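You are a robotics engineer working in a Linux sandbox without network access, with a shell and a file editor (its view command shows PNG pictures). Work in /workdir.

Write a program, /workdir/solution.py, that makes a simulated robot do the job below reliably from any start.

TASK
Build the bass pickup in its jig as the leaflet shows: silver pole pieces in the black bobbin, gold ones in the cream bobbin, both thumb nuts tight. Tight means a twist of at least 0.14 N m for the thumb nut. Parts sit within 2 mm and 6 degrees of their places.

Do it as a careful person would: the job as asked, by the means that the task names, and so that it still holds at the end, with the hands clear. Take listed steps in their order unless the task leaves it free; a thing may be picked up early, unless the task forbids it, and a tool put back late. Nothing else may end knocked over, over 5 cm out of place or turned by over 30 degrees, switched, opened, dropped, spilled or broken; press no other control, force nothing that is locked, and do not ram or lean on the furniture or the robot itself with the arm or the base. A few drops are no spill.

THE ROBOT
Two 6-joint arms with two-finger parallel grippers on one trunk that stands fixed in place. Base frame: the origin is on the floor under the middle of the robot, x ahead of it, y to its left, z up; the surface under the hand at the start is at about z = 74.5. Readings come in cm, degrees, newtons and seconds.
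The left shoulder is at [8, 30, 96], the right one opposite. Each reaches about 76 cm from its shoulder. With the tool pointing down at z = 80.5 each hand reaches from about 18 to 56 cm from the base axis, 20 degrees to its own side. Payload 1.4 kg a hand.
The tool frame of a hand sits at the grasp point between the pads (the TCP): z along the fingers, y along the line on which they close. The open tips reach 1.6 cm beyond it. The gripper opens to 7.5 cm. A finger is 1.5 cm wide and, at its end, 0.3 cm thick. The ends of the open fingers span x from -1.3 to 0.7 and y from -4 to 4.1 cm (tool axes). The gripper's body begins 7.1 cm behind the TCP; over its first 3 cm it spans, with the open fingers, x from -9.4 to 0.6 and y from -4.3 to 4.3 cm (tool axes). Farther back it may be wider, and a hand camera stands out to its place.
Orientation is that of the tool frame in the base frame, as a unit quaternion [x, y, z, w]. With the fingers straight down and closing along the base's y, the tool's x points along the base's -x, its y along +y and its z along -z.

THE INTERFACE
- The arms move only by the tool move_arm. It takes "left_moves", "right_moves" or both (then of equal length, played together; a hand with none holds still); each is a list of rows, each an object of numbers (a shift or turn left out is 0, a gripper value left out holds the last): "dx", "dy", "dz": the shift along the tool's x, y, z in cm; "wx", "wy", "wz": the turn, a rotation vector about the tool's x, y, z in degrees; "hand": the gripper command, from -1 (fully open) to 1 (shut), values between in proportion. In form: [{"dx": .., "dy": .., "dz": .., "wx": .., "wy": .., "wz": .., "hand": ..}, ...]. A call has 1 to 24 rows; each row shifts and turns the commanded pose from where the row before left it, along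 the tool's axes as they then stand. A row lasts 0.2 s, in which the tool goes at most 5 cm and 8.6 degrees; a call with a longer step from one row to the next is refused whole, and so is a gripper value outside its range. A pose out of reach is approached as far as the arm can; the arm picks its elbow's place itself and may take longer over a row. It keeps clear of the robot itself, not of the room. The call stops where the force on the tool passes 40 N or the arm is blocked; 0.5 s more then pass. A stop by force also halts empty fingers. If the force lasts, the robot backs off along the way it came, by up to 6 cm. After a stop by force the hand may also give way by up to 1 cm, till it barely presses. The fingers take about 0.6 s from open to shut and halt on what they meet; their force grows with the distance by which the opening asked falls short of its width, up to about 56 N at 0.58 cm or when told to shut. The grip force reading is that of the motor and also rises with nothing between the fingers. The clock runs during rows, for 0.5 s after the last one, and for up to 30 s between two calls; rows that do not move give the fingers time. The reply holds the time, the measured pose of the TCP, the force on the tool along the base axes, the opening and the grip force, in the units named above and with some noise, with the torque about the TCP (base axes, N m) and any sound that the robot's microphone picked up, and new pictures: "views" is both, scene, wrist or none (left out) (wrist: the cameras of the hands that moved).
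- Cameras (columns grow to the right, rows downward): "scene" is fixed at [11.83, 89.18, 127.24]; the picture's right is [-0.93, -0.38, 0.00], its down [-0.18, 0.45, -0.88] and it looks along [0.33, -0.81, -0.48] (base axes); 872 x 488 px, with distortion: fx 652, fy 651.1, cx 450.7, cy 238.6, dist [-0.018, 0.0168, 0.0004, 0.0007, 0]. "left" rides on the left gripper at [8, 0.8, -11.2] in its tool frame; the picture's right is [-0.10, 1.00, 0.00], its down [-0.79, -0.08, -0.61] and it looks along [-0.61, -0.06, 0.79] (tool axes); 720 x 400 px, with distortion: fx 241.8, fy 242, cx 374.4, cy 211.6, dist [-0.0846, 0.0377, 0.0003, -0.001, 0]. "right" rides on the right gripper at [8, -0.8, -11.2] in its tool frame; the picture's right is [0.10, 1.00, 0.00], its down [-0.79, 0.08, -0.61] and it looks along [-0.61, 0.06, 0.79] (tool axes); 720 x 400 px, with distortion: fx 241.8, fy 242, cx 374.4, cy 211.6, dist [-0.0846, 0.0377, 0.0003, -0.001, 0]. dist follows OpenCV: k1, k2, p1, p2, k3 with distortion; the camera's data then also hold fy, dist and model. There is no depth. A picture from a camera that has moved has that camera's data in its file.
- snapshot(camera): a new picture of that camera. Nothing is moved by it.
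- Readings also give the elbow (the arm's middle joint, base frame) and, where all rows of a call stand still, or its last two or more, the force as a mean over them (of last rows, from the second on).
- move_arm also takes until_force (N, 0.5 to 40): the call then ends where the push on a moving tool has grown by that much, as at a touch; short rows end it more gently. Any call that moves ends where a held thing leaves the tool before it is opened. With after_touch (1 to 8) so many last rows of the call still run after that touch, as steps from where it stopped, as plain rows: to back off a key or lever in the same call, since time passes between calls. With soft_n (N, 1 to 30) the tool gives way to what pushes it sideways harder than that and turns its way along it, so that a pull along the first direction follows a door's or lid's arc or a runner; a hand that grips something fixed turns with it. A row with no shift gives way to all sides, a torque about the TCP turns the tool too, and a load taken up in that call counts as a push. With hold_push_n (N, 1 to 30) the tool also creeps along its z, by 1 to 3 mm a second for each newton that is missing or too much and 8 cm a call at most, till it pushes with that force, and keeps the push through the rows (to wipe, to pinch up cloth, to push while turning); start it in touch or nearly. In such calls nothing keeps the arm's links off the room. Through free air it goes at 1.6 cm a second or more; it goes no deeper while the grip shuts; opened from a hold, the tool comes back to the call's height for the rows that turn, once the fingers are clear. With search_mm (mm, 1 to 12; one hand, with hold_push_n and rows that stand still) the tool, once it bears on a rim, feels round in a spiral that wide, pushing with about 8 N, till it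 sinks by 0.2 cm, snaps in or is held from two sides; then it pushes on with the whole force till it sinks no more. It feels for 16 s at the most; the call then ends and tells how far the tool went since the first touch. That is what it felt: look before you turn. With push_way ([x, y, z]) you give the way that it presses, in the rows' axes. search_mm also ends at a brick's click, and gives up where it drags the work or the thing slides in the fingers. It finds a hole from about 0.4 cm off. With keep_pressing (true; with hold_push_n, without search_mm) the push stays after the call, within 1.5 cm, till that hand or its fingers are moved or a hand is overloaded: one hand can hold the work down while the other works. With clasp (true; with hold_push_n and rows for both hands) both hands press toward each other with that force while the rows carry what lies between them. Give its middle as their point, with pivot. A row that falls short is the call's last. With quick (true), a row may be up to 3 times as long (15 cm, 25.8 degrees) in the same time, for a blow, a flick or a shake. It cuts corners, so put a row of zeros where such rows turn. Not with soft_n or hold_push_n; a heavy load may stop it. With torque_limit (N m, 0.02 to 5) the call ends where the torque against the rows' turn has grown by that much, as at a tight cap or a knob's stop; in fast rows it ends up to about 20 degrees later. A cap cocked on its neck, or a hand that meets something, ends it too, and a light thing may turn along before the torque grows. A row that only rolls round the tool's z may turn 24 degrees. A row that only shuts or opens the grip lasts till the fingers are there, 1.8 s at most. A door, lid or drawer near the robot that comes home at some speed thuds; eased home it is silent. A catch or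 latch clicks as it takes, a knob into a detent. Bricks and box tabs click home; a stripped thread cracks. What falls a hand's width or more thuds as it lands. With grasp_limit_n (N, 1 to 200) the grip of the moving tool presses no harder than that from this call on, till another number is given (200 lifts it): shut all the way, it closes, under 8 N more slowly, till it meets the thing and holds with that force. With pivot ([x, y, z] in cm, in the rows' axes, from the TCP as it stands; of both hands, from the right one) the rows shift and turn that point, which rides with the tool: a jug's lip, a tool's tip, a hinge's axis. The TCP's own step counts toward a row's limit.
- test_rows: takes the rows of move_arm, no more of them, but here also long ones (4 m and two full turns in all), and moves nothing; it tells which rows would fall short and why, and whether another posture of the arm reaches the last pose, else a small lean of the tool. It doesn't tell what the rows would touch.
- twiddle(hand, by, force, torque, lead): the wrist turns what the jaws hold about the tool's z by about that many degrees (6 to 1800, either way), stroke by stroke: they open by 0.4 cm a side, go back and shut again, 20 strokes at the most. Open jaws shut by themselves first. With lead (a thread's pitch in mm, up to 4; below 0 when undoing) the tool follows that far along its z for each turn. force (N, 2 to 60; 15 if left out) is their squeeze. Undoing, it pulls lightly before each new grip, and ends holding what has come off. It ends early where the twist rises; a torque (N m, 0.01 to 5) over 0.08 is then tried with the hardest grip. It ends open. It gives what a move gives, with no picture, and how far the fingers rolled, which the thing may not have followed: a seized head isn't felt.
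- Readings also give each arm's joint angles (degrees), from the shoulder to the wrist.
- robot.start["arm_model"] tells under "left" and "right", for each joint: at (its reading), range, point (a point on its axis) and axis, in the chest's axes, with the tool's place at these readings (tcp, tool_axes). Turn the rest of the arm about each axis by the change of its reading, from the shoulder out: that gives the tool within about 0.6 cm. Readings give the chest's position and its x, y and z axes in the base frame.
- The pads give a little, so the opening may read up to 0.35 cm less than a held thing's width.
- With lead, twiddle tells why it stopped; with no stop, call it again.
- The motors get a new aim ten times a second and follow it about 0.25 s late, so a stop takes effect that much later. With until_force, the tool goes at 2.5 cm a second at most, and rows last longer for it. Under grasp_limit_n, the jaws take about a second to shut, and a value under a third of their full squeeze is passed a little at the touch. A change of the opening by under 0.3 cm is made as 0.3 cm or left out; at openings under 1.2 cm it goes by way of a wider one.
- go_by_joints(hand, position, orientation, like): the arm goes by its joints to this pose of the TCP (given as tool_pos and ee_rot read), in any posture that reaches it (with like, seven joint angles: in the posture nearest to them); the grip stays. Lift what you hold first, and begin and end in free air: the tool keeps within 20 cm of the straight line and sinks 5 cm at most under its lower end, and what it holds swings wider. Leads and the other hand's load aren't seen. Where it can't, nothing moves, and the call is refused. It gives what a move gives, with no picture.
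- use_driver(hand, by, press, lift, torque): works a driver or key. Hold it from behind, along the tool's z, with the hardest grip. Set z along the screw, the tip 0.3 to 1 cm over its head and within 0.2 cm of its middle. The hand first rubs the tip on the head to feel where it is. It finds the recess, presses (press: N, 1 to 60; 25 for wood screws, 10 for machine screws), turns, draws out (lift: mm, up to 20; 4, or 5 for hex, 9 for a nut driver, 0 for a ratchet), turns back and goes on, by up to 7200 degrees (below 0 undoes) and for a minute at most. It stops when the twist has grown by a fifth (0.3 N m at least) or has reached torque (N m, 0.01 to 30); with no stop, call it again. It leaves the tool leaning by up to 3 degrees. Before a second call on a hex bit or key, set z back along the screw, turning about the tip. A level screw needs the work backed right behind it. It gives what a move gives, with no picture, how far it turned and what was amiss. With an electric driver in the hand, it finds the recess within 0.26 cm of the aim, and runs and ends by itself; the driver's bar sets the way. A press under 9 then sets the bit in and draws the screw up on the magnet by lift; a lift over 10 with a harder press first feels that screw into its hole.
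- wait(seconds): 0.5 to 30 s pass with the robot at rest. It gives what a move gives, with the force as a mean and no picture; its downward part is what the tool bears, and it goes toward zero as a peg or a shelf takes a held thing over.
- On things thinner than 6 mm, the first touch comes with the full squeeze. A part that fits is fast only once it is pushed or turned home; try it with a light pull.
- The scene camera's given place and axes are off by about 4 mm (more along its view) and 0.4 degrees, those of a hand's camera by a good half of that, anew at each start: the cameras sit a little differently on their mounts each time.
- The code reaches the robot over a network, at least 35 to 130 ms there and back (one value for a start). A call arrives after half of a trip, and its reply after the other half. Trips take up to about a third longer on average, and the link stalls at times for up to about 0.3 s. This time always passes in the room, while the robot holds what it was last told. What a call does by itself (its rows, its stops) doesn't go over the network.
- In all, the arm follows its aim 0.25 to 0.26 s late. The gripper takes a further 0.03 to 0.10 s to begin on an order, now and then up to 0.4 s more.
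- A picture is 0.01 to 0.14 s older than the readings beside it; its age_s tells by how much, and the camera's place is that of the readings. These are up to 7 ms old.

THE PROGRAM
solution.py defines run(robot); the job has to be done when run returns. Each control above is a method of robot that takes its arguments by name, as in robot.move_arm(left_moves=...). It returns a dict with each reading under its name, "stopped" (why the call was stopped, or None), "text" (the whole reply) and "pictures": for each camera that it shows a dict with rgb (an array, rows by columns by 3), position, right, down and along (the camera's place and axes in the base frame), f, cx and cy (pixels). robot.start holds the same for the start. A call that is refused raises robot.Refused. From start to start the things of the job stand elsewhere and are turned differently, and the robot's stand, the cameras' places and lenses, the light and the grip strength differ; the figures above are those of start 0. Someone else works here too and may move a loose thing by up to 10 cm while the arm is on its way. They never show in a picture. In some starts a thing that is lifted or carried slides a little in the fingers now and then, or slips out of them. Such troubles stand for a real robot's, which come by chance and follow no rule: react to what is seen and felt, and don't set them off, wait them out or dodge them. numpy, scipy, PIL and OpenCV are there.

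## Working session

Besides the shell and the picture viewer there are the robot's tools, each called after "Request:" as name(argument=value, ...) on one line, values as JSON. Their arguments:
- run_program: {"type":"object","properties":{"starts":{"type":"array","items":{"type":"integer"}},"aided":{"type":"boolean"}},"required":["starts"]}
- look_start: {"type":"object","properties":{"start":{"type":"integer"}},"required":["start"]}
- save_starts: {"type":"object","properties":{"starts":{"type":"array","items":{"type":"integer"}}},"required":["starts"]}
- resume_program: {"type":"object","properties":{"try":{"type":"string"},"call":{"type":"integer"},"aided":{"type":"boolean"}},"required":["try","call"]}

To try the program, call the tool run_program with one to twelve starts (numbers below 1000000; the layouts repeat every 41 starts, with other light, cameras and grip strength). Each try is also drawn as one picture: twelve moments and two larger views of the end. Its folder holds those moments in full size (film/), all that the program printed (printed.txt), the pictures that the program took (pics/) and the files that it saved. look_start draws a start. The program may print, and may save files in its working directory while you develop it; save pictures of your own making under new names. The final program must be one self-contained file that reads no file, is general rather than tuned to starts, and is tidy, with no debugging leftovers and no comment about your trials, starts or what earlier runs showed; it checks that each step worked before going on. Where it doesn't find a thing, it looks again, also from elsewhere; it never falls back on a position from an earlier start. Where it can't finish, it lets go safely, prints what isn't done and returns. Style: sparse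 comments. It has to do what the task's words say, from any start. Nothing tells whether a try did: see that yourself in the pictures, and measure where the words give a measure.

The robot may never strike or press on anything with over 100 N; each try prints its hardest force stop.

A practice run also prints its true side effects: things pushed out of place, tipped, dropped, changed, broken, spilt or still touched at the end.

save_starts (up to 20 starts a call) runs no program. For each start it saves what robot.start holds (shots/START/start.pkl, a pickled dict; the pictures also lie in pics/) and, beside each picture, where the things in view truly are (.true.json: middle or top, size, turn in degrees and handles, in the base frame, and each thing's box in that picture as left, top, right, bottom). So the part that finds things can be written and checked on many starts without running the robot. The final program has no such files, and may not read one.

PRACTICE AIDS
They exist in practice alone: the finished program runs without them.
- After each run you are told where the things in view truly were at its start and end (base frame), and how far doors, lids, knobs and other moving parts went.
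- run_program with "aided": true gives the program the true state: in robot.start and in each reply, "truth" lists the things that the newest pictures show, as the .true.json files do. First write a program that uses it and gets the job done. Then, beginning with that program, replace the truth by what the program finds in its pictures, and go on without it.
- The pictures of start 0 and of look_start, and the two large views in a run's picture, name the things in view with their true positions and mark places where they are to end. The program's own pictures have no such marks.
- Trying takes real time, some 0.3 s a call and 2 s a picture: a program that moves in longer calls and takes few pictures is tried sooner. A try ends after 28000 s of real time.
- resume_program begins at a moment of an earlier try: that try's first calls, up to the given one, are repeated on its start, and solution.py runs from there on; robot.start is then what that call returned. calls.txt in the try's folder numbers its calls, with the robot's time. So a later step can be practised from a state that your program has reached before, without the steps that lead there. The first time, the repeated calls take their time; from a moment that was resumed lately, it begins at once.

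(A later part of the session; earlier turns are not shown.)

```bash
cd /workdir; cat src/bench.py
```

```text
from rig import *

STOCK = ((COVER, 1), (BOBBIN, 2), (NUT, 2), (POLE, 8))


def truth(bench, shape, T): return bench.robot.error(shape, T)  # dev
class Part:
    """A part's pose is None while it is lost, and sharp once it has been measured from near by."""

    def __init__(self, shape):
        self.shape, self.pose, self.paleness = shape, None, 0.0
        self.sharp, self.fitted, self.failures, self.rests = False, False, 0, []


def backed(T, distance):
    """The pose drawn back upward in the plane of its fingers."""
    return frame(None, distance * unit([0, 0, 1] - T[2, 1] * T[:3, 1])) @ T


def between_pads(T):
    """Where closing fingers bring a round part that was at T (tool axes)."""
    slant, pad = T[1, 2] * (abs(T[1, 2]) < 0.85), frame(None, (0, 0, 1.05))
    T = pad @ frame(rot(np.degrees(np.arcsin(slant)) * unit(np.cross([0, 1, 0], T[:3, 2])))) @ inv(pad) @ T
    return frame(T[:3, :3], T[:3, 3] * [1, 0, 1])


def distinct(marks, order, gap, count):
    """The first so many in this order whose marks lie apart."""
    chosen = []
    while len(order) and len(chosen) < count:
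        chosen.append(order[0])
        order = order[np.linalg.norm(marks[order] - marks[order[0]], axis=1) > gap]
    return np.array(chosen)


def spread_in(R, turn, shift):
    """A covariance of turns and shifts that are given along the axes R."""
    both = np.kron(np.eye(2), R)
    return both @ np.diag(np.r_[turn, shift]) ** 2 @ both.T


class Bench(Rig):
    """Finding, taking and setting down the parts."""

    def __init__(self, robot, board):
        super().__init__(robot, board)
        self.parts = [Part(shape) for shape, count in STOCK for _ in range(count)]
        self.studs = [frame(None, (0, y, PLATE + 0.65)) for y in (-STUD, STUD)]
        self.held, self.holder, self.in_hand, self.held_width = None, None, None, 0.0
        self.exit, self.alike, self.shade = np.eye(4), None, 0
        self.misses, self.pushed, self.chance = [], [], np.random.default_rng(0)

    def things(self, but=None, near=None):
        found = [(p.shape, p.pose) for p in self.parts if p is not but and p is not self.held and p.pose is not None] + [RAILS_AT]
        return [(shape, T) for shape, T in found if near is None or np.linalg.norm(T[:3, 3] - near[:3, 3]) < shape.radius + 7]

    def map_room(self, but=None):
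        self.room.update(self.things(but) + [(STUD_POST, T) for T in self.studs])

    def take_stock(self, views, wanted=None):
        """Looks in the views for the wanted part, or for all that are lost."""
        evidence = Evidence(views, self.board)
        for thing in self.things():
            evidence.explain(*thing)
        for shape, _ in STOCK:
            lost = [p for p in self.parts if p.shape is shape and p.pose is None and wanted in (None, p)]
            for part, T in zip(lost, evidence.find(shape, len(lost), self.things(), self.misses) if lost else []):
                part.pose, part.sharp = T, wanted is part or shape is POLE and abs(T[2, 2]) > 0.9
                part.paleness = paleness(shape, T, views) if shape in (POLE, BOBBIN) else 0.0
                note("found", shape.name, T[:3, 3], T[:3, 2], "%.2f" % part.paleness, truth(self, shape, T))
        self.map_room()

    def views_of(self, targets, distance, turns):
        """Pictures of the targets from these sides, by the hand that sees them better."""
        views = []
        for target, turn in zip(targets, turns):
            options = {hand: self.viewpoint(hand, target, distance, turn) for hand in HANDS}
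            hand = min(HANDS, key=lambda h: options[h][0] + 1.5 * (h not in self.busy))
            if options[hand][0] < np.inf:
                views.append(self.view_from(self.use(hand), options[hand][1]))
        return views

    def look_for(self, part, trail=()):
        """Seeks a part at the place where it was last and along its trail, and then farther round it."""
        place, views = np.r_[part.pose[:2, 3], 0.5], []
        if support(*place[:2]) > 1 and self.refit(part, self.views_of([part.pose[:3, 3]] * 2, 16, (-30, 30))):
            part.sharp = True
            return
        for targets, turns in (([place, place, *trail], (-35, 35, 35, -35)), (place + lattice((7, -7), (7, -7), [0]), (0, 0, 0, 0))):
            views += self.views_of(targets, 20, np.add(turns, self.chance.normal() * 10 * min(part.failures, 2)))
            part.pose = None
            self.take_stock(views, part)
            if part.pose is not None:
                part.sharp = np.linalg.norm(part.pose[:2, 3] - place[:2]) < 6
                return
        raise Trouble(f"a {part.shape.name} is lost")

    def refit(self, part, views, reach=0.6):
        """Measures a part anew where it rests. Tells whether it is there."""
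        spread = spread_in(np.eye(3), (0.5, 0.5, 4), (reach / 2, reach / 2, 0.02))
        others = self.things(part, part.pose)
        T, _, share = max((fit_part(part.shape, part.pose, spread, views, r, others) for r in (0.1, reach)), key=lambda fit: fit[2])
        note("  refit", part.shape.name, "share %.2f" % share, twist(T, part.pose), [v.agree for v in views], truth(self, part.shape, T))
        if share > 0.22:
            part.pose = T
        return share > (0.22 if reach < 0.5 else 0.27)

    def spots(self, part, toward, count=5):
        """Free, flat places where a part can be set down."""
        self.map_room(part)
        size = part.shape.radius
        P = move(inv(self.board), lattice(np.arange(28, 54, 2.0), np.arange(-46, 47, 2.0), [FELT_HEIGHT]))
        ring = np.concatenate([circle(np.zeros(3), r, 16)[:, 0] for r in np.linspace(0.1, 1, 5)])
        ground, around = support(P[:, 0], P[:, 1]), P[:, None] + ring * (size + 0.6)
        flat = np.ptp(support(around[..., 0], around[..., 1]), axis=1) < 0.01
        T = np.array([frame(None, (*p[:2], z)) for p, z in zip(P, ground)])
        free = flat & (ground < 0.1) & (self.room.gaps(T, ring * (size + 1.2), [1])[0] > -1.0)
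        roomy = sum(np.maximum(self.room.gaps(T, ring * (size + more), [2])[0], -2) for more in (1, 3, 6))
        cost = np.linalg.norm(P - toward, axis=1) / 20 + np.abs(move(self.board, P)[:, 0] - 42) / 8 - roomy / 2 - ground
        chosen = []
        for k in np.flatnonzero(free)[np.argsort(cost[free])]:
            if len(chosen) < count and all(np.linalg.norm(T[k, :3, 3] - other[:3, 3]) > 12 for other in chosen):
                chosen.append(T[k])
        return chosen

    def rests(self, part, toward, ways):
        """Poses in which the part may be set down on its way."""
        return [spot @ raised(way, -move(way, part.shape.points)[:, 2].min()) for spot in self.spots(part, toward) for way in ways]

    def hardness(self, grasps, at):
        """What the easiest grasp of a part at this pose costs, with the arm, the tool's pose and the grasp's number."""
        options = []
        for arm in self.arms.values():
            cost, T = reach_costs(arm, self.room, grasps, at)
            k = np.argmin(cost + grasps.costs)
            options.append((min(cost[k] + grasps.costs[k], HOPELESS), arm, T[k], k))
        return min(options, key=lambda option: option[0])

    def pushes(self, shape, at):
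        """The pushes that the arms can give a part at this pose: their costs, the new poses, and each one's arm, path and kind."""
        found = []
        # A corner in a hole presses the part down, and felt then holds it fast.
        for in_hole in (False, True)[:1 + int(support(*at[:2, 3]) < 0)]:
            frames, poses, risks = slides(self.room, shape, at, in_hole)
            fingers, efforts = PUSHERS[in_hole]
            for arm, line in ((arm, line) for arm in self.arms.values() for line in np.flatnonzero(np.isfinite(risks).any(1))):
                T = frames[line] @ fingers[:, None]
                on = T[:, 0, :2, 2] @ unit(at[:2, 3] - arm.shoulder) > 0.65 * np.linalg.norm(T[:, 0, :2, 2], axis=1)
                if on.any():
                    T, cost = T[on], np.maximum.accumulate(arm.strain(T[on][:, ::2]), 1) + efforts[on, None]
                    on = cost < np.inf
                    cost[on] += self.room.crowding(T[:, ::2][on], 0.0, 0.0)
                    cost = risks[line] + 0.3 * np.maximum.accumulate(cost, 1).repeat(2, 1)[:, 1:]
                    kind = np.r_[frames[line, 0, :2, 0], in_hole]
                    found += [(cost[:, k].min(), poses[line, k], (arm, raised(T[cost[:, k].argmin(), :k + 1], -0.45 * in_hole), poses[line, k], kind))
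                              for k in np.flatnonzero(cost.min(0) < np.inf)]
        return found

    def remoteness(self, T):
        """A rough measure of how hard flat parts are to bring within reach: best is near, pointing at a shoulder and not behind the board."""
        out = T[..., None, :2, 3] - [arm.shoulder for arm in self.arms.values()]
        far = (np.linalg.norm(out, axis=-1) + 3 * np.abs(unit(out) @ T[..., :2, :1])[..., 0]).min(-1)
        x, y = T[..., 0, 3], T[..., 1, 3]
        return 0.7 * (far.clip(60, None) + (x > 10) * (support(x, y) < 0) * np.maximum(36 - np.abs(y), 0))

    def plan_push(self, part):
        """Looks some pushes ahead for a way to where a flat part is easier to take. Gives the first push."""
        grasps, beam, seen, plans = ROUGH_GRASPS[part.shape.name], [(0.0, part.pose, None)], [], []
        failed = [kind for place, kind in self.pushed if np.linalg.norm(place - part.pose[:3, 3]) < 1.5]
        for depth in range(10):
            seen += [at for _, at, _ in beam]
            options = [(cost + 1 + more + 4 * sum(first is None and np.linalg.norm(push[3] - kind) < 0.6 for kind in failed), end, first or push)
                       for cost, at, first in beam for more, end, push in self.pushes(part.shape, at)]
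            ends = np.array([end for _, end, _ in options] + seen)
            marks = np.c_[ends[:, :2, 3], 3 * np.linalg.matrix_power(ends[:, :2, :2], 2)[:, 0]]
            costs = np.array([cost for cost, _, _ in options] + [-np.inf] * len(seen)) + self.remoteness(ends)
            chosen = np.array([k for k in distinct(marks, np.argsort(costs), 1.0, 150) if k < len(options)])
            if not len(chosen):
                break
            hard = np.array([self.hardness(grasps, ends[k])[0] for k in chosen])
            plans += [(h >= HOPELESS, costs[k] + h, options[k][2]) for k, h in zip(chosen, hard)]
            beam = [options[k] for k in distinct(marks, chosen[np.argsort(costs[chosen] + hard)], 2.5, 6)]
            note("   beam", len(options), "%.1f %.1f" % ((costs[chosen] + hard).min(), hard.min()), *[np.r_[T[:2, 3], (rotvec(T[:3, :3])[2] + 90) % 180 - 90].round() for _, T, _ in beam])
            if hard.min() < (3 if depth < 2 else HOPELESS):
                break
        return min(plans, key=lambda plan: plan[:2])[2] if plans else None

    def push(self, part, arm, path, end, kind):
        self.pushed.append((part.pose[:3, 3], kind))
        self.use(arm.hand)
        self.map_room()
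        self.travel(arm, raised(path[0], 2.4), opening=0.0)
        for height in (1.3, 0.9, 0.0):
            arm.look()
            arm.line(raised(path[0], height), 0.7, free=height > 0)
        note("  push from", twist(arm.pose, path[0]), arm.q, truth(self, part.shape, part.pose))
        arm.follow([arm.joints_for(shifted(a, twist(b, a) * k / 3)) for a, b in zip(path, path[1:]) for k in (1, 2, 3)], free=False)
        note("  push to", twist(arm.pose, path[-1]), arm.q, truth(self, part.shape, end))
        start, part.pose, part.sharp = part.pose, end, False
        arm.line(frame(None, 0.5 * unit((path[0] - path[-1])[:3, 3]) + (0, 0, 2.5)) @ arm.pose, 0.7)
        self.map_room()
        way = (start - end)[:3, 3] * [1, 1, 0]
        self.look_for(part, [np.r_[end[:2, 3], 0.5] + share * way for share in (0.5, 1.0) if np.linalg.norm(way) > 8])

    def ease(self, part):
        """Moves a part that cannot be taken well to a better place. Tells whether it could."""
        self.map_room(part)
        grasps, flat = ROUGH_GRASPS[part.shape.name], part.shape in (BOBBIN, COVER) and abs(part.pose[2, 2]) > 0.5 and part.pose[2, 3] < PLATE
        cost, arm, T, k = self.hardness(grasps, part.pose)
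        note("rough", part.shape.name, part.pose[:3, 3], arm.hand, "%.1f" % cost, arm.joints_for(T), grasps.widths[k], grasps.poses[k][:3, 3])
        push = self.plan_push(part) if flat and (cost > 9 or part.failures % 3 == 2) else None
        if push:
            note("push", part.shape.name, part.pose[:3, 3], "yaw %.0f" % ((rotvec(part.pose[:3, :3])[2] + 90) % 180 - 90), *(push and (push[0].hand, push[2][:3, 3], "%.0f" % ((rotvec(push[2][:3, :3])[2] + 90) % 180 - 90), push[1][0][2, :3], push[1][0][:2, 3], (push[1][-1] - push[1][0])[:2, 3], push[3][2]) or ()))
            self.push(part, *push)
        elif cost < HOPELESS:
            self.pick(part, arm, T, grasps, k)
            self.set_down()
        return push is not None or cost < HOPELESS

    def route(self, part, goal):
        """The first leg of a part's best way to its goal: the grasp's cost, the arm, its pose, the grasps, the one to use, and where to go."""
        shape, grasps = part.shape, GRASPS[part.shape.name]
        halfway, on_side = (part.pose[:3, 3] + goal[:3, 3]) / 2, shape is BOBBIN and abs(part.pose[2, 2]) < 0.5
        self.map_room(part)

        def costs(at, **options):
            return np.array([reach_costs(arm, self.room, grasps, at, **options)[0] for arm in self.arms.values()])

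        if on_side:
            part.pose = max(part.pose @ grasps.alike, key=lambda T: T[2, 0] + 0.1 * unit(T[:3, 3]) @ T[:3, 2])
            grasps = FACE_GRASPS
        start = costs(part.pose) + grasps.costs + [[0.3 * (hand not in self.busy)] for hand in HANDS]
        start += self.chance.random(start.shape) * min(part.failures, 3)
        topple = on_side or shape is NUT and part.pose[2, 2] < -0.5
        if topple:
            # Let go at this slant, it falls flat.
            targets = self.rests(part, halfway, SPINS[::3] @ frame(rot([0, -45 if on_side else 115, 0])))
            total = start + [costs(at) for at in targets]
        else:
            end = costs(goal, steep=28 if shape in (POLE, NUT) else 3) + np.where(grasps.exits.any(1) | (shape is not BOBBIN), 0, np.inf)
            # A nut that is poised on its knurl may tip unseen as it is gripped, so it is better laid down first.
            targets, total = [goal], (start + end)[None] + 6 * (shape is NUT and part.pose[2, 2] < 0.11)
        if not topple and total.min() > REGRASP + 1:
            ways = {NUT: [np.eye(4), *SPINS[::3] @ frame(NUT_LYING)], POLE: [np.eye(4), *SPINS[:18:3] @ frame(LYING)]}.get(shape, SPINS[:18:3])
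            rests = self.rests(part, halfway, ways)
            there = np.array([costs(at) for at in rests])
            stay = np.array([REGRASP * (1 + 2 * sum(np.allclose(at, old) for old in part.rests)) for at in rests])
            last = (there + end + grasps.costs).min((1, 2)) + stay
            more = np.array([((c + there + grasps.costs).min((1, 2)) + last).min() for c in there]) + stay
            targets, total = targets + rests, np.r_[total, start + there + np.minimum(last, more)[:, None, None]]
        leg, hand, k = np.unravel_index(total.argmin(), total.shape)
        arm = self.arms[HANDS[hand]]
        note("route", shape.name, part.pose[:3, 3], arm.hand, "cost %.1f direct %.1f start %.1f" % (total.min(), total[0].min(), start[hand, k]), "to", targets[leg][:3, 3], targets[leg][:3, 2], "G", rotvec(DOWN @ grasps.poses[k][:3, :3]).round(), grasps.poses[k][:3, 3])
        cost = start[hand, k] if np.isfinite(total.min()) else np.inf
        return cost, arm, reach_costs(arm, self.room, grasps, part.pose)[1][k], grasps, k, targets[leg]

    def pick(self, part, arm, T, grasps, number):
        self.use(arm.hand)
        self.map_room(part)
        grasp, self.alike = inv(part.pose) @ T, grasps.alike
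        width, self.exit = grasps.widths[number], frame(None, grasps.exits[number])
        in_holes = grasps.exits[number].any()
        spare = 0.65 if in_holes else next((s for s in (1.8, 1.4, 1.0) if self.room.gaps(T, finger_points(width + s), [1])[0] > 0), 0.8)
        self.map_room()
        self.travel(arm, backed(T @ self.exit, 2.0 if in_holes else part.shape.size[2] / 2 + 2.5), opening=width + spare)
        stops, views = [grasp @ self.exit] * int(in_holes) + [grasp], []
        for k in range(8):
            views.append(arm.look())
            if not self.refit(part, views[-1:], 0.3 if k else 0.6):
                self.give_up(part, arm, "is not where it was")
            off = twist(part.pose @ stops[0], arm.pose)
            note("  off", off, arm.q)
            if np.linalg.norm(off[3:5]) < 0.17 + 0.03 * k and abs(off[5]) < 0.11 + 0.03 * k + 0.2 * (len(stops) - 1):
                stops.pop(0)
                if not stops:
                    break
            if k == 7 or arm.line(part.pose @ stops[0], 1.0):
                self.give_up(part, arm, "cannot be reached")
        if part.shape is POLE:
            before, part.paleness = part.paleness, (part.paleness + 2 * paleness(part.shape, part.pose, views)) / 3
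            note("  paleness %.2f -> %.2f" % (before, part.paleness))
            self.check_colour(part, before, arm)
        if in_holes:
            arm.sink(FINGER_CORNER, move(arm.pose, FINGER_CORNER)[2] - 0.25)
        arm.grip(0, GRIP[part.shape.name])
        note("  closed", arm.width, width)
        if not width - 0.45 < arm.width < width + 0.3:
            self.misses.append(part.pose[:3, 3])
            arm.grip(width + spare)
            self.give_up(part, arm, "was missed by the fingers")
        view = arm.look()
        if part.shape in (POLE, NUT):
            part.pose = view.tool @ between_pads(inv(view.tool) @ part.pose)
        self.refit(part, [view], 0.3)
        self.held, self.holder, self.in_hand, self.held_width = part, arm, inv(view.tool) @ part.pose, arm.width
        note("  in hand", self.in_hand[:3, 3], self.in_hand[:3, 2])
        self.map_room()
        self.check(arm.line(backed(arm.pose, 2.5), 1.0))

    def give_up(self, part, arm, why):
        part.sharp = False
        if arm:
            self.withdraw(arm)
        raise Trouble(f"the {part.shape.name} {why}")

    def check_colour(self, part, before, arm=None):
        if part.paleness * self.shade < 0 <= before * self.shade:
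            if arm:
                self.withdraw(arm)
            raise Trouble(f"the {part.shape.name} is of the other colour")

    def check(self, stopped=None):
        """Makes sure that the part is still in the hand."""
        if self.holder.width < self.held_width - 0.4 or stopped:
            raise Trouble(stopped or "the part slipped out")

    def see_held(self):
        """Measures where the part sits in the fingers; how far it is from the camera cannot be seen."""
        arm, shape = self.holder, self.held.shape
        view = arm.look()
        T = view.tool @ self.in_hand
        sight, others = unit(T[:3, 3] - view.T[:3, 3]), self.things(near=T)
        spread = spread_in(view.tool[:3, :3], (0.7, 1.0 if shape in (POLE, NUT) else 3.0, 0.7), (0, 0, 0))
        spread[3:, 3:] = 0.12 ** 2 * (np.eye(3) - 0.97 * np.outer(sight, sight))
        fits = [fit_part(shape, T, spread, [view], 0.3, others)]
        fits += [fit_part(shape, T, spread, [view], 0.1, others), fit_part(shape, T, 6 * spread, [view], 0.65, others)]
        T = fits[np.argmax([fit[2] - handicap for fit, handicap in zip(fits, (0, 0.03, 0.12))])][0]
        note("  held", shape.name, "shares", np.array([f[2] for f in fits]), twist(inv(view.tool) @ T, self.in_hand), view.agree, truth(self, shape, T))
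        self.in_hand = inv(view.tool) @ T

    def carry(self, target, height):
        """Brings the held part to this height over its target. Gives the pose that it is to take there."""
        arm, shape = self.holder, self.held.shape
        grasps = Grasps([(inv(self.in_hand), self.held_width, 0.0, None)], self.alike)
        cost, T = reach_costs(arm, self.room, grasps, target, spare=0.4, least=-0.25)
        note("carry cost", cost)
        if not np.isfinite(cost[0]):
            raise Trouble(f"the {shape.name} sits badly in the hand")
        self.travel(arm, raised(T[0], height), move(self.in_hand, shape.points))
        self.check()
        return T[0] @ self.in_hand

    def lower(self, pose):
        """Moves the held part onto this pose and lets go."""
        arm = self.holder
        for height in (0.6, -0.1):
            self.see_held()
            goal = raised(pose, height) @ inv(self.in_hand)
            self.check(arm.line(goal, 0.5, free=height > 0))
            note("  lower", twist(arm.pose, goal))
        self.release(pose)

    def release(self, pose):
        arm, part = self.holder, self.held
        arm.grip(self.held_width + 0.7)
        part.pose, part.sharp, self.held = pose, False, None
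        self.withdraw(arm)
        self.map_room()

    def withdraw(self, arm):
        out = arm.pose @ self.exit
        arm.follow([arm.joints_for(backed(out, height)) for height in (0, 0.6, 1.2, 1.9, 2.6)])

    def set_down(self):
        """Frees the hand: a part that is still held is put on a free spot just as it sits in the fingers."""
        arm, part = self.holder, self.held
        arm.grip(0, GRIP[part.shape.name])
        if arm.width > self.held_width - 0.4:
            arm.line(raised(arm.pose, 2.0))
            load = move(self.in_hand, part.shape.points)
            now = frame((arm.pose @ self.in_hand)[:3, :3]) @ inv(self.in_hand)
            low = min(move(now, load)[:, 2].min(), move(now, finger_points(arm.width))[:, 2].min() - 0.1)
            poses = np.array([raised(spot, -low) @ turn @ now for spot in self.spots(part, arm.pose[:3, 3]) for turn in SPINS])
            goal = poses[np.argmin(arm.strain(poses) + arm.strain(raised(poses, 3.0)) + self.room.crowding(raised(poses, 0.3), arm.width, 0.7))]
            self.travel(arm, raised(goal, 1.5), load)
            arm.look()
            arm.line(goal, 0.5, free=False)
        self.release(arm.pose @ self.in_hand)

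    def fetch(self, part, goal):
        """Ends with the part in a hand that can put it at its goal."""
        before = part.paleness
        for _ in range(10):
            for _ in range(2):
                if not part.sharp:
                    self.look_for(part)
            self.check_colour(part, before)
            cost, *grasp, target = self.route(part, goal)
            if cost > (4.5 if part.failures % 3 == 2 else 9) and self.ease(part):
                continue
            if np.isinf(cost):
                self.give_up(part, None, "is out of the hands' reach")
            self.pick(part, *grasp)
            if target is goal:
                return
            part.rests.append(target)
            self.lower(self.carry(target, 1.5))
        raise Trouble(f"the {part.shape.name} cannot be taken the right way")


REGRASP, HOPELESS = 2.0, 14.0
GRIP = {"pole": 25, "nut": 25, "bobbin": 28, "cover": 28}
```

```bash
cd /workdir; cat src/job.py; cat go; cat src/xp.py
```

```text
from bench import *

NUT_HOME, PITCH, RUN_DOWN, FIRM, ATTEMPTS = 4.1, 0.07, 6.0 * 360, 0.16, 10
QUICK = None  # dev
# How far a part may stand above its seat, and the share of its outline that has to show there.
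SEATED = {"bobbin": (0.1, 0.25), "pole": (0.2, 0.36), "cover": (0.18, 0.3), "nut": (0.2, 0.3)}
# The way of a bobbin's lowest corner from its seat, pressing beyond what stops it: x, y, z, pitch, roll.
DIP = [(-0.45, 0.55, 0.7, 3, 10), (-0.45, 0.55, -0.4, 3, 10), (-0.45, -0.8, -0.4, 3, 10), (-0.45, -0.6, -0.5, 0, 10),
       (0.7, -0.2, -0.6, 0, 10), (0.5, 0, -0.6, 0, 4), (0.1, 0, -0.2, 0, 4)]
DITHER = lattice(np.linspace(-0.24, 0.24, 25), np.linspace(-0.24, 0.24, 25), [0])
TURNING = Grasps(round_grasps(2.15, (0.5, 1.5), (1.2, 1.4), 9.0, range(-30, 51, 5)), SPINS)


def resampled(poses, step):
    """Poses along a turn, about step degrees apart."""
    gap = np.linalg.norm(twist(poses[1], poses[0])[:3])
    shares = np.linspace(0, len(poses) - 1, 1 + math.ceil(gap * (len(poses) - 1) / step))[:-1]
    return [shifted(poses[int(s)], s % 1 * twist(poses[int(s) + 1], poses[int(s)])) for s in shares] + [poses[-1]]


class Job(Bench):
    """The steps of the leaflet."""

    turned, jig_known = 0.0, False

    def measure_jig(self):
        """The baseplate has some play in the jig, so its studs and bobbins are measured again after each firm push."""
        if self.jig_known:
            return
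        views = self.views_of([T[:3, 3] * [1, 0.5, 1] for T in self.studs for _ in range(2)], 15, (-40, 40, 40, -40))
        for k, T in enumerate(self.studs):
            found, _, share = fit_part(STUD_POST, T, spread_in(np.eye(3), [0.1] * 3, (0.1, 0.1, 0.01)), views, 0.18, self.things(near=T))
            self.studs[k] = found if share > 0.25 else T
            note("stud", found[:3, 3], share, self.robot.plate())
        for part in self.parts:
            if part.fitted and part.shape is BOBBIN and not any(p.fitted for p in self.parts if p.shape is COVER):
                T = self.plate @ frame(None, (math.copysign(ROW, part.pose[0, 3]), 0, 0.65))
                part.pose = fit_part(BOBBIN, T, spread_in(np.eye(3), (0.1, 0.1, 0.3), (0.04, 0.04, 0.01)), views, 0.1, self.things(part, T))[0]
                note("bobbin", part.pose[:3, 3], twist(part.pose, T), truth(self, BOBBIN, part.pose))
        self.jig_known = True

    @property
    def plate(self):
        a, b = (T[:3, 3] for T in self.studs)
        return frame(rot([0, 0, math.degrees(math.atan2(a[0] - b[0], b[1] - a[1]))]), (*(a + b)[:2] / 2, PLATE))

    def see_in_jig(self, part, seat, guesses):
        """Measures a part that has been let go in the jig, starting from guesses (pose, play of turns, play of shifts)."""
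        (rise, least), views, others = SEATED[part.shape.name], [], self.things(part, seat)
        for sides in ((-40, 40), (70, 0, -70)):
            views += self.views_of([seat[:3, 3]] * 3, 16, sides)
            fits = [fit_part(part.shape, T, spread_in(np.eye(3), turn, shift), views, 2 * max(shift), others) for T, turn, shift in guesses]
            T, _, share = fits[np.argmax([fit[2] - 0.04 * (k > 0) for k, fit in enumerate(fits)])]
            note("  in jig", twist(T, seat), np.array([f[2] for f in fits]), truth(self, part.shape, T))
            if share > least and T[2, 3] < seat[2, 3] + rise:
                break
        if share < least:
            raise Trouble(f"the {part.shape.name} is not where it was put")
        part.pose, part.sharp = T, True
        self.map_room()
        if T[2, 3] > seat[2, 3] + rise:
            raise Trouble(f"the {part.shape.name} is not down in its place")

    def guide(self, poses):
        """Leads the held part slowly through these poses, as far as what it meets lets it."""
        arm = self.holder
        corners = [arm.pose] + [T @ inv(self.in_hand) for T in poses]
        path = []
        for a, b in zip(corners, corners[1:]):
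            d = twist(b, a)
            n = 1 + int(np.linalg.norm(d[3:]) / 0.15 + np.linalg.norm(d[:3]) / 2)
            path += [arm.joints_for(shifted(a, d * (k + 1) / n)) for k in range(n)]
        self.check(arm.follow(path, free=False))

    def fit_bobbin(self, part, x):
        """Dips one corner into the pocket, slides it against the end rail and then the far rail, and lets the rest drop in."""
        seat = self.plate @ frame(None, (x, 0, 0.65))
        corner = frame(None, (1.1, -4.4, -0.65))

        def dipped(x, y, z, pitch, roll):
            return seat @ corner @ frame(rot([pitch, roll, 0]), (x, y, z)) @ inv(corner)

        start = dipped(*DIP[0])
        self.fetch(part, start)
        way_up = inv(start) @ self.carry(start, 2.0)
        for height in (0.7, 0.0):
            self.see_held()
            self.check(self.holder.line(raised(start, height) @ way_up @ inv(self.in_hand), 0.5))
        self.guide([dipped(*step) @ way_up for step in DIP[1:]])
        note("  stir", twist(self.holder.pose @ self.in_hand, seat @ way_up), truth(self, BOBBIN, seat))
        self.release(seat)
        guesses = [(seat, (0.2, 0.3, 0.4), (0.06, 0.06, 0.015)), (raised(seat, 0.35), (1, 3, 2), (0.3, 0.3, 0.15))]
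        guesses += [(raised(seat, 0.2) @ frame(rot([0, s, 0])), (0.5, 1.5, 1), (0.25, 0.1, 0.04)) for s in (11, -11)]
        guesses += [(raised(seat, 0.17) @ frame(rot([s, 0, 0])), (0.2, 0.3, 0.4), (0.06, 0.2, 0.015)) for s in (2.3, -2.3)]
        self.see_in_jig(part, seat, guesses)

    def rest_on_rim(self, view, pose):
        """Corrects the part's place in the hand, given that it stands on the rim at the height of pose."""
        shape, T = self.held.shape, view.tool @ self.in_hand
        sight, rise, others = unit(T[:3, 3] - view.T[:3, 3]), pose[2, 3] - T[2, 3], self.things(near=T)
        starts = [frame(None, (*along * sight[:2], rise)) @ T for along in (np.clip(rise / min(sight[2], -0.1), -0.5, 0.5), 0)]
        fits = [fit_part(shape, start, spread_in(np.eye(3), [0.7] * 3, (0.15, 0.15, 0.03)), [view], 0.28, others) for start in starts]
        on_rim = max(fits, key=lambda fit: fit[2])[0]
        note("  on rim", np.array([f[2] for f in fits]), twist(on_rim, T), "sight %.2f" % sight[2], truth(self, shape, on_rim))
        self.in_hand = inv(view.tool) @ on_rim

    def engage(self, pose, mouths, depth):
        """Lowers the held part from this pose, at which it just meets its mates at the mouths, till it is on or in them."""
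        arm, shape, mouths, rim = self.holder, self.held.shape, np.array(mouths), mouths[0][2]

        def tips():
            return move(self.in_hand @ inv(pose), mouths)

        def sink(by):
            arm.sink(tips().mean(0), rim - by)
            self.check()
            return rim - move(arm.pose, tips().mean(0))[2]

        def comes_off():
            """Draws the part back up. A nut that has met its thread withstands this light pull."""
            low = rim - move(arm.pose, tips().mean(0))[2]
            if any(sink(-up) < low - 0.15 or shape is not NUT for up in (0.5, 0.8, 1.1)):
                return True
            sink(low)
            return False

        def touch_beside():
            """The camera cannot tell how far the part stands out of the fingers; a touch beside the mouth does."""
            self.see_held()
            arm.aim(tips(), mouths + (0.52 * np.copysign(away, (away[0], mouths[0, 1], 0)) if shape is NUT else 0.42 * away), 0.1)
            if sink(0.6) > 0.4:
                sink(1.1)
            self.rest_on_rim(arm.look(), pose)

        self.see_held()
        self.check(arm.line(raised(pose, 0.55) @ inv(self.in_hand), 0.7))
        away = unit((pose - arm.pose @ arm.mount)[:3, 3] * [1, 1, 0])
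        hope = np.exp(50 * (DITHER @ away) ** 2 - 100 * (DITHER ** 2).sum(1))
        for peck in range(12):
            if shape is not COVER and peck % 3 == 0:
                touch_beside()
                if not comes_off():
                    return
            if shape is COVER or peck % 3 == 0:
                self.see_held()
            else:
                arm.look()
            arm.aim(tips(), mouths + DITHER[hope.argmax()])
            caught = sink(0.5) > 0.12
            tried = (move(arm.pose, tips()) - mouths).mean(0)
            note("  tried", DITHER[hope.argmax()], tried)
            hope *= 1 - 0.85 * np.exp(-130 * ((DITHER - tried)[:, :2] ** 2).sum(1))
            if (caught or shape is NUT) and sink(depth + 0.15) < depth - 0.15:
                note("  wiggle", rim - move(arm.pose, tips().mean(0))[2])
                self.guide([frame(None, (x, y, -depth - 0.1)) @ pose for x, y in ((0.15, 0), (0, 0.15), (-0.15, 0), (0, -0.15), (0, 0))])
            view = arm.look()
            T = view.tool @ self.in_hand
            spread = spread_in(np.eye(3), [0.7] * 3, (0.04, 0.04, 0.3))
            inside = fit_part(shape, frame(T[:3, :3], (*pose[:2, 3], T[2, 3])), spread, [view], 0.4, self.things(near=T))[0]
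            felt, seen = pose[2, 3] - T[2, 3], pose[2, 3] - inside[2, 3]
            note("  peck felt %.2f seen %.2f" % (felt, seen), "T", twist(T, pose), truth(self, shape, pose), arm.q)
            beside = np.linalg.norm(T[:2, 3] - pose[:2, 3]) > 0.3 and felt > depth + 0.15
            if felt > 0.3 and seen > 0.3 and not beside:
                self.in_hand = inv(view.tool) @ inside
                return
            if shape is COVER and felt < 0.3:
                self.rest_on_rim(view, pose)
            if not comes_off():
                return
        raise Trouble(f"the {shape.name} will not go on")

    def fit_pole(self, part, x, y):
        bobbin = next(p for p in self.parts if p.shape is BOBBIN and p.pose[0, 3] * x > 0)
        mouth = move(bobbin.pose, (0, y, 0.65))
        goal = frame(None, mouth + (0, 0, 0.3))
        self.fetch(part, goal)
        pose = raised(self.carry(goal, 2.3), 0.8)
        self.engage(pose, [mouth], 0.7)
        seat = raised(pose, -1.3)
        self.release(seat)
        self.see_in_jig(part, seat, [(raised(seat, z), [0.5 + z] * 3, (0.1, 0.1, 0.03 + z / 10)) for z in (0.0, 0.7, 1.3)])

    def fit_cover(self, part):
        seat = raised(self.plate, 1.0)
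        goal = raised(seat, 0.8)
        self.fetch(part, goal)
        pose = raised(self.carry(goal, 2.3), 0.5)
        self.engage(pose, [T[:3, 3] + (0, 0, 0.65) for T in self.studs], 0.55)
        self.release(seat)
        self.see_in_jig(part, seat, [(seat, [0.3] * 3, (0.06, 0.06, 0.03)), (raised(seat, 0.7), [4] * 3, (0.2, 0.2, 0.4))])

    def on_stud(self, part, goal):
        if np.linalg.norm(part.pose[:2, 3] - goal[:2, 3]) > 0.6:
            return False
        try:
            self.see_in_jig(part, raised(goal, 0.1), [(raised(goal, -z), [1.0] * 3, (0.06, 0.06, 0.15)) for z in (0.0, 0.3)])
        except Trouble:
            return False
        return True

    def fit_nut(self, part, number):
        stud = self.studs[number]
        goal = raised(stud, 1.55)
        if not self.on_stud(part, goal):
            self.turned = 0.0
            self.fetch(part, goal)
            self.engage(raised(self.carry(goal, 2.0), 0.6), [stud[:3, 3] + (0, 0, 0.65)], 0.6)
            self.release(goal)
            if not self.on_stud(part, goal):
                raise Trouble("the nut has come off its stud")
        self.tighten(part)

    def strokes(self, part):
        """For each hand that can turn the nut, the tool's poses along its best stroke; the better hand comes first."""
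        self.map_room(part)
        found = []
        for arm in self.arms.values():
            cost, T = all_costs(arm, self.room, TURNING, frame(None, (*part.pose[:2, 3], NUT_HOME)), 0.9)
            best = (-np.inf,)
            for steps in range(2, 13):
                runs = np.array([np.roll(cost, -k, 0) for k in range(steps + 1)])
                worth = math.log(steps) - 0.25 * runs.max(0) - 0.25 * runs.mean(0) - 0.3 * TURNING.costs
                first, k = np.unravel_index(worth.argmax(), worth.shape)
                if worth[first, k] > best[0]:
                    best = (worth[first, k], arm, [T[(first + n) % len(SPINS), k] for n in range(steps, -1, -1)])
            found += [best] * (len(best) > 1)
        self.map_room()
        return [way[1:] for way in sorted(found, key=lambda way: -way[0])]

    def turn(self, arm, stroke, height, force, idle=None):
        """One stroke at the nut and back; gives the angle and the twists felt. With the idle twist, it feels its way and ends once the nut holds."""
        start = raised(stroke[0], height)
        for _ in range(2):
            if np.linalg.norm(twist(start, arm.pose)[3:]) > 0.17:
                arm.line(start)
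        start, poses, twists = arm.pose, resampled(stroke, 8.0), []
        arm.grip(0, force)
        stopped = None if 1.8 < arm.width < 2.4 else "the fingers missed the nut"
        done = 1
        for end in [len(poses)] if idle is None else range(2, len(poses) + 1):
            if stopped or idle is not None and sum(t > idle + 0.1 for t in twists) > 4:
                break
            stopped, done = arm.follow([arm.joints_for(raised(T, height - 0.2)) for T in poses[done:end]], free=False), end
            twists.append(arm.reply[arm.hand + "_wrist_torque"][2])
        angle = -twist(arm.pose, start)[2]
        note("  stroke %.0f" % angle, force, twists, arm.width, twist(start, raised(stroke[0], height))[3:], self.robot.nut(start))
        arm.grip(3.1)
        if stopped:
            self.withdraw(arm)
            raise Trouble(stopped)
        arm.follow([arm.joints_for(raised(poses[k], height + 0.1 * (k > 0))) for k in range(done - 2, -1, -1)])
        return angle, twists

    def tighten(self, part):
        """Runs the nut down, then goes on with a hard grip till several strokes have met a twist well above what is asked."""
        for arm, stroke in self.strokes(part):
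            self.use(arm.hand)
            self.exit = np.eye(4)
            self.travel(arm, raised(stroke[0], 3.0), opening=3.1)
            arm.look()
            arm.follow([arm.joints_for(raised(T, 3.0)) for T in stroke[1:3]])
            idle, firm, slack = [arm.reply[arm.hand + "_wrist_torque"][2]], 0, 0
            for count in range(200):
                height, feeling = max(0.4 - PITCH * self.turned / 360, 0), self.turned > RUN_DOWN
                if count == 0:
                    arm.follow([arm.joints_for(raised(stroke[0], height + h)) for h in (2.6, 2.1, 1.1, 0)])
                if count % 5 == 0 or count == 1:
                    self.refit(part, [arm.look()], 0.3)
                if count == QUICK: return self.withdraw(arm)  # dev
                angle, twists = self.turn(arm, stroke, height, *(48 + 4 * slack, np.median(idle)) if feeling else [33])
                self.turned += angle
                part.pose[2, 3] = NUT_HOME + height
                if not feeling:
                    idle += twists
                elif np.mean(sorted(twists)[-2:]) > np.median(idle) + FIRM:
                    firm += 1
                else:
                    slack += 1
                if firm > 3 or slack > 8:
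                    break
            self.withdraw(arm)
            home = frame(None, (*part.pose[:2, 3], NUT_HOME))
            self.see_in_jig(part, home, [(home, [0.5] * 3, (0.06, 0.06, 0.15))])
            if firm > 3:
                self.turned = 0.0
                return
        raise Trouble("the nut does not feel tight")

    def choose(self, shape):
        """The next part of this shape to try: pale for a shade of 1, dark for -1, any for 0."""
        loose, shade = [p for p in self.parts if p.shape is shape and not p.fitted], self.shade
        for _ in range(3):
            known = [p for p in loose if p.pose is not None]
            doubt = -0.3 if len(known) == len(loose) else 0.0
            right = [p for p in known if p.paleness * shade >= 0] or [p for p in known if p.paleness * shade > doubt]
            if right:
                return min(right, key=lambda p: (p.pose[2, 3] < PLATE, p.failures, -p.paleness * shade))
            if len(known) == len(loose):
                max(known, key=lambda p: p.paleness * shade).pose = None
            self.take_stock(self.survey())
        raise Trouble(f"no {shape.name} is to be found")

    def attempt(self, shape, shade, fit, *place):
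        self.shade = shade
        for _ in range(ATTEMPTS):
            part = None
            try:
                if self.held:
                    self.set_down()
                self.measure_jig()
                part = self.choose(shape)
                fit(part, *place)
                part.fitted, self.jig_known = True, shape is POLE and sum(p.fitted for p in self.parts if p.shape is POLE) not in (3, 7)
                return True
            except (Trouble, ValueError, self.robot.Refused) as trouble:
                print("Trying again:", trouble)
                self.jig_known = False
                if part:
                    part.failures += 1
        return False

    def steps_left(self):
        steps = [("cream bobbin", BOBBIN, 1, self.fit_bobbin, ROW), ("black bobbin", BOBBIN, -1, self.fit_bobbin, -ROW)]
        for name, shade, x in (("gold", -1, ROW), ("silver", 1, -ROW)):
            steps += [(f"{name} pole {k + 1}", POLE, shade, self.fit_pole, x, y) for k, y in enumerate(HOLE_ROW)]
        steps += [("cover", COVER, 0, self.fit_cover)] + [(f"thumb nut {k + 1}", NUT, 0, self.fit_nut, k) for k in (0, 1)]
        return steps[sum(p.fitted for p in self.parts):]

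    def clear_hands(self):
        for _ in range(3):
            try:
                if self.held:
                    self.set_down()
                for hand in sorted(self.busy):
                    self.park(self.arms[hand])
                return
            except (Trouble, ValueError, self.robot.Refused) as trouble:
                print("On the way out:", trouble)

    def build(self):
        self.take_stock(self.survey())
        for _, *step in self.steps_left():
            if not self.attempt(*step):
                break
        self.clear_hands()
        return [name for name, *_ in self.steps_left()]


def locate_board(robot):
    """Seeks the board with the fixed camera, and then with all cameras while the hands rise and draw aside."""
    board = find_board(View(robot.start["pictures"]["scene"]))
    for _ in range(3):
        if board is None:
            robot.move_arm(left_moves=[{"dy": 2.5, "dz": -1.0}] * 2, right_moves=[{"dy": -2.5, "dz": -1.0}] * 2)
            boards = (find_board(View(robot.snapshot(camera=name)["pictures"][name])) for name in ("scene", *HANDS))
            board = next((found for found in boards if found is not None), None)
    return board


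def run(robot):
    board = locate_board(robot)
    undone = ["the board with the jig was not found"] if board is None else Job(robot, board).build()
    print("Not done: " + ", ".join(undone) if undone else "The pickup is built and both thumb nuts are tight.")
#!/bin/bash
# go 'body' : snapshot the sources and write a practice driver
rm -rf /workdir/snap; cp -r /workdir/src /workdir/snap
printf "import sys; sys.path.insert(0,'/workdir/snap')\nfrom xp import *\ndef run(robot):\n    %s\n" "$1" > /workdir/solution.py; cd /workdir; python -c "import solution"
import sys,pickle,time,os,traceback
from dbg import *
from job import *
class Wrap:
    """practice wrapper: counts calls, keeps the newest truth"""
    def __init__(s,robot,calls=0,B=None):
        s.robot=robot; s.start=robot.start; s.calls=calls; s.truth=robot.start.get('truth') or []; s.Refused=robot.Refused; s.B=B; s.time=0; s.pics=0
        s.out=sys.stdout; sys.stdout=open('log.txt','w',buffering=1); s.note_truth()
        for name in ('move_arm','snapshot','go_by_joints','twiddle','wait','test_rows'):
            def wrap(f,name=name):
                def g(**kw):
                    r=f(**kw); s.calls+=1; s.last=r; s.time=r.get('time_s',s.time); s.pics+=name=='snapshot'
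                    if r.get('truth'): s.truth=r['truth']; s.note_truth()
                    if r.get('stopped'): print('!! stopped',r['stopped'],s.calls)
                    if 'sound' in r.get('text',''): print('!! ',[l for l in r['text'].split('\n') if 'sound' in l],s.calls)
                    return r
                return g
            setattr(s,name,wrap(getattr(robot,name)))
    def note_truth(s):
        if s.B is None and any(t['name']=='pickup kit board' for t in s.truth): s.B=true_board(s.truth)
    def error(s,shape,T):
        c=[(move(inv(s.B),t['centre'])-T[:3,3],t['tilt'],(t['yaw']-rotvec(s.B[:3,:3])[2])%180-90) for t in s.truth if SH.get(t['name']) is shape] if s.B is not None else []
        if not c: return '#%d'%s.calls
        d,tilt,yaw=min(c,key=lambda c:np.linalg.norm(c[0])); return 'TRUE%s t%d y%.0f #%d'%(d,tilt,yaw,s.calls)
    def nut(s,T):
        c=[(move(inv(s.B),t['centre']),t['yaw']) for t in s.truth if t['name']=='thumb nut'] if s.B is not None else []
        return min(c,key=lambda c:np.linalg.norm(c[0]-T[:3,3])) if c else None
    def plate(s):
        if s.B is None: return
        return [(move(inv(s.B),t['centre']),t['yaw']) for t in s.truth if t['name']=='pickup baseplate']
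def save(job,name):
    x=job.robot; room=job.room; job.room=None
    for o in (job,*job.arms.values()): o.robot=None
    for a in job.arms.values(): a.reply={k:v for k,v in a.reply.items() if k!='pictures'}
    pickle.dump((job,x.calls,x.B,[p.shape.name for p in job.parts]),open(name+'.state','wb'))
    for o in (job,*job.arms.values()): o.robot=x
    job.room=room
def play(j,stop=99):
    try:
        for name,*step in j.steps_left()[:stop]:
            print('>>>',name)
            ok=j.attempt(*step); n=sum(p.fitted for p in j.parts)
            print('<<<',name,ok,'call',j.robot.calls,'t %.0f'%j.robot.time,'cpu %.0f'%time.process_time(),time.strftime('%H:%M'))
            if not ok: break
            save(j,'s%02d'%n)
        else:
            if stop==99:
                print('DONE')
        if stop==99: j.clear_hands()
    except Exception: traceback.print_exc(file=sys.stdout)
    sys.stdout=j.robot.out; print('fitted',sum(p.fitted for p in j.parts),'failures',sum(p.failures for p in j.parts),'calls',j.robot.calls)
def begin(robot):
    keep_views(); w=Wrap(robot); j=Job(w,locate_board(w)); j.take_stock(j.survey()); save(j,'s00'); return j
def restore(robot,f):
    job,calls,B,names=pickle.load(open(f,'rb')); x=Wrap(robot,calls,B) if robot else None
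    for o in (job,*job.arms.values()): o.robot=x
    for p,n in zip(job.parts,names): p.shape={s.name:s for s in (POLE,NUT,BOBBIN,COVER)}[n]
    job.__dict__.setdefault('pushed',[]); [p.__dict__.setdefault('rests',[]) for p in job.parts]; job.shade=0; [setattr(a,'shoulder',move(inv(job.board),(6.,30*SIDE[h],0))[:2]) for h,a in job.arms.items()]; job.room=Room(job.board); job.map_room()
    return job
def keep_views():
    old=Arm.look
    def look(s,picture=None):
        v=old(s,picture); v.truth=s.robot.truth; v.hand=s.hand; v.q=s.q; dumpv([v],'v%04d.view'%s.robot.calls); return v
    Arm.look=look
def dumpv(views,f):
    imgs=[v.img for v in views]
    for v in views: v.img=None
    pickle.dump(views,open(f,'wb'))
    for v,i in zip(views,imgs): v.img=i
def loadv(f):
    V=pickle.load(open(f,'rb'))
    for v in (V if isinstance(V,list) else [V]): v.img=cv2.GaussianBlur(v.rgb.astype(np.float32),(0,0),.6)
    return V

def probe(j):
    for part in [p for p in j.parts if p.shape is NUT]:
        arm,stroke=j.strokes(part)[0]; j.use(arm.hand); j.exit=np.eye(4); k=len(stroke)*2//3; T=stroke[k]
        j.travel(arm,raised(T,3.0),opening=3.1); arm.look(); arm.line(raised(T,1)); arm.look(); arm.line(T)
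        c=frame(None,part.pose[:3,3]); at=lambda a:c@frame(rot([0,0,a]))@inv(c)@T
        arm.line(at(3)); free=arm.reply[arm.hand+'_wrist_torque'][2]; arm.grip(0,200); out=[]; y0=j.robot.nut(T)[1]
        for a in (4,5,6,7,8,9,10,12,15):
            arm.follow([arm.joints_for(at(a))],free=False); out.append('%.2f/%.0f'%(arm.reply[arm.hand+'_wrist_torque'][2],j.robot.nut(T)[1]-y0))
        print('probe',arm.hand,'free',free,*out); arm.grip(3.1); j.withdraw(arm)
```

```bash
cd /workdir; ./go 'import job; job.ATTEMPTS=4; play(begin(robot),1)'
```

```text
(no output)
```

Request:
run_program(starts=[187], aided=true)

```text
start 187: the program ran to its end; ended at 304 s after 152 calls; force stops 0; side effects: none; picture: runs/068_start187/film.png
truly, at the start (base frame, cm): wound bobbin middle [48.0, 37.0, 75.9], turned 94.0 degrees; pole piece middle [50.4, 21.7, 76.5], turned -156.0 degrees; pole piece middle [46.7, -21.2, 76.5], turned 156.0 degrees; pole piece middle [42.7, 27.4, 75.6], turned -21.0 degrees; pole piece middle [50.5, 13.0, 76.5], turned -146.0 degrees; wound bobbin middle [75.0, 8.4, 75.1], turned 87.0 degrees; pole piece middle [40.9, -2.7, 75.6], turned -8.0 degrees; pole piece middle [49.8, -3.6, 76.5], turned -85.0 degrees; pole piece middle [46.8, -16.5, 76.5], turned -73.0 degrees; pole piece middle [50.5, 9.3, 76.5], turned 17.0 degrees; bass pickup cover middle [67.1, -16.8, 76.4], turned -112.0 degrees; thumb nut middle [51.3, 0.4, 76.5], turned -127.0 degrees; thumb nut middle [58.8, -13.3, 76.5], turned -162.0 degrees; pickup baseplate middle [59.5, 5.0, 78.2], turned -90.0 degrees; pickup kit board middle [59.5, 5.0, 76.1], turned -90.0 degrees
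truly, at the end (base frame, cm): wound bobbin middle [48.0, 37.0, 75.9], turned 94.0 degrees; pole piece middle [50.4, 21.7, 76.5], turned -156.0 degrees; pole piece middle [46.7, -21.2, 76.5], turned 156.0 degrees; pole piece middle [42.7, 27.4, 75.6], turned -21.0 degrees; pole piece middle [50.5, 13.0, 76.5], turned -146.0 degrees; wound bobbin middle [60.8, 4.9, 78.3], turned 90.0 degrees; pole piece middle [40.9, -2.7, 75.6], turned -8.0 degrees; pole piece middle [49.8, -3.6, 76.5], turned -85.0 degrees; pole piece middle [46.8, -16.5, 76.5], turned -73.0 degrees; pole piece middle [50.5, 9.3, 76.5], turned 17.0 degrees; bass pickup cover middle [67.1, -16.8, 76.4], turned -112.0 degrees; thumb nut middle [51.1, 0.5, 76.5], turned 143.0 degrees; thumb nut middle [58.8, -13.1, 76.5], turned 109.0 degrees; pickup baseplate middle [59.5, 5.0, 78.2], turned -90.0 degrees; pickup kit board middle [59.5, 5.0, 76.1], turned -90.0 degrees; pickup leaflet middle [88.4, 3.7, 87.8], turned -89.0 degrees
truly, parts that move: piano eighth octave c key slides from 0 (shut) to 10 (open) mm: -0 at the start, -0 to -0 on the way, -0 at the end; piano seventh octave b key slides from 0 (shut) to 10 (open) mm: -0 at the start, -0 to -0 on the way, -0 at the end; piano seventh octave a key slides from 0 (shut) to 10 (open) mm: -0 at the start, -0 to -0 on the way, -0 at the end
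fitted 1 failures 0 calls 152
```

```bash
cd /workdir; ./lg 068 "^rough|^push|closed|Trying|<<<|Error|^route|in hand" 190
```

```text
== 068_start187
route bobbin [15.59  3.55 -0.24] left cost inf direct inf start inf to [0.91 0.52 4.06] [ 0.17 -0.05  0.98] G [ 41.  41. -83.] [0.   0.95 3.81]
rough bobbin [15.59  3.55 -0.24] left 14.0 [ -3.9   90.19  20.    72.6  -52.2   90.68] 2.2 [0.   0.95 3.81]
push bobbin [15.59  3.55 -0.24] yaw -4 left [15.77 23.55 -0.27] -0 [-0.28  0.78 -0.56] [14.7   6.28] [-0.01 20.  ] 1.0
route bobbin [16.19 22.59 -0.22] left cost inf direct inf start inf to [0.91 0.52 4.06] [ 0.17 -0.05  0.98] G [ 41.  41. -83.] [0.   0.95 3.81]
rough bobbin [16.19 22.59 -0.22] left 14.0 [ 10.95  90.46  20.    87.   -48.81  66.13] 2.2 [0.   0.95 3.81]
push bobbin [16.19 22.59 -0.22] yaw -4 left [16.44 34.54 -0.29] -20 [-0.43  0.75 -0.5 ] [15.25 21.03] [-0.03 12.  ] 1.0
route bobbin [15.87 33.99 -0.21] left cost inf direct inf start inf to [0.91 0.52 4.06] [ 0.17 -0.05  0.98] G [ 41.  41. -83.] [0.   0.95 3.81]
rough bobbin [15.87 33.99 -0.21] left 9.1 [ 9.74 80.39 33.69 17.44  6.94 20.97] 1.4 [-0.74  4.07  1.61]
push bobbin [15.87 33.99 -0.21] yaw 28 left [-2.62 36.42 -0.27] 89 [-0.51 -0.6  -0.62] [13.76 36.1 ] [-20.02  -0.01] 1.0
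route bobbin [-1.89 36.23 -0.22] left cost 4.2 direct 4.2 start 2.5 to [0.91 0.52 4.06] [ 0.17 -0.05  0.98] G [  0. -49.   0.] [-0.72  0.    1.79]
  closed 4.59 4.7
  in hand [ 0.78 -0.05  1.59] [-0.75  0.   -0.66]
<<< cream bobbin True call 152 t 304 cpu 82 01:36
```

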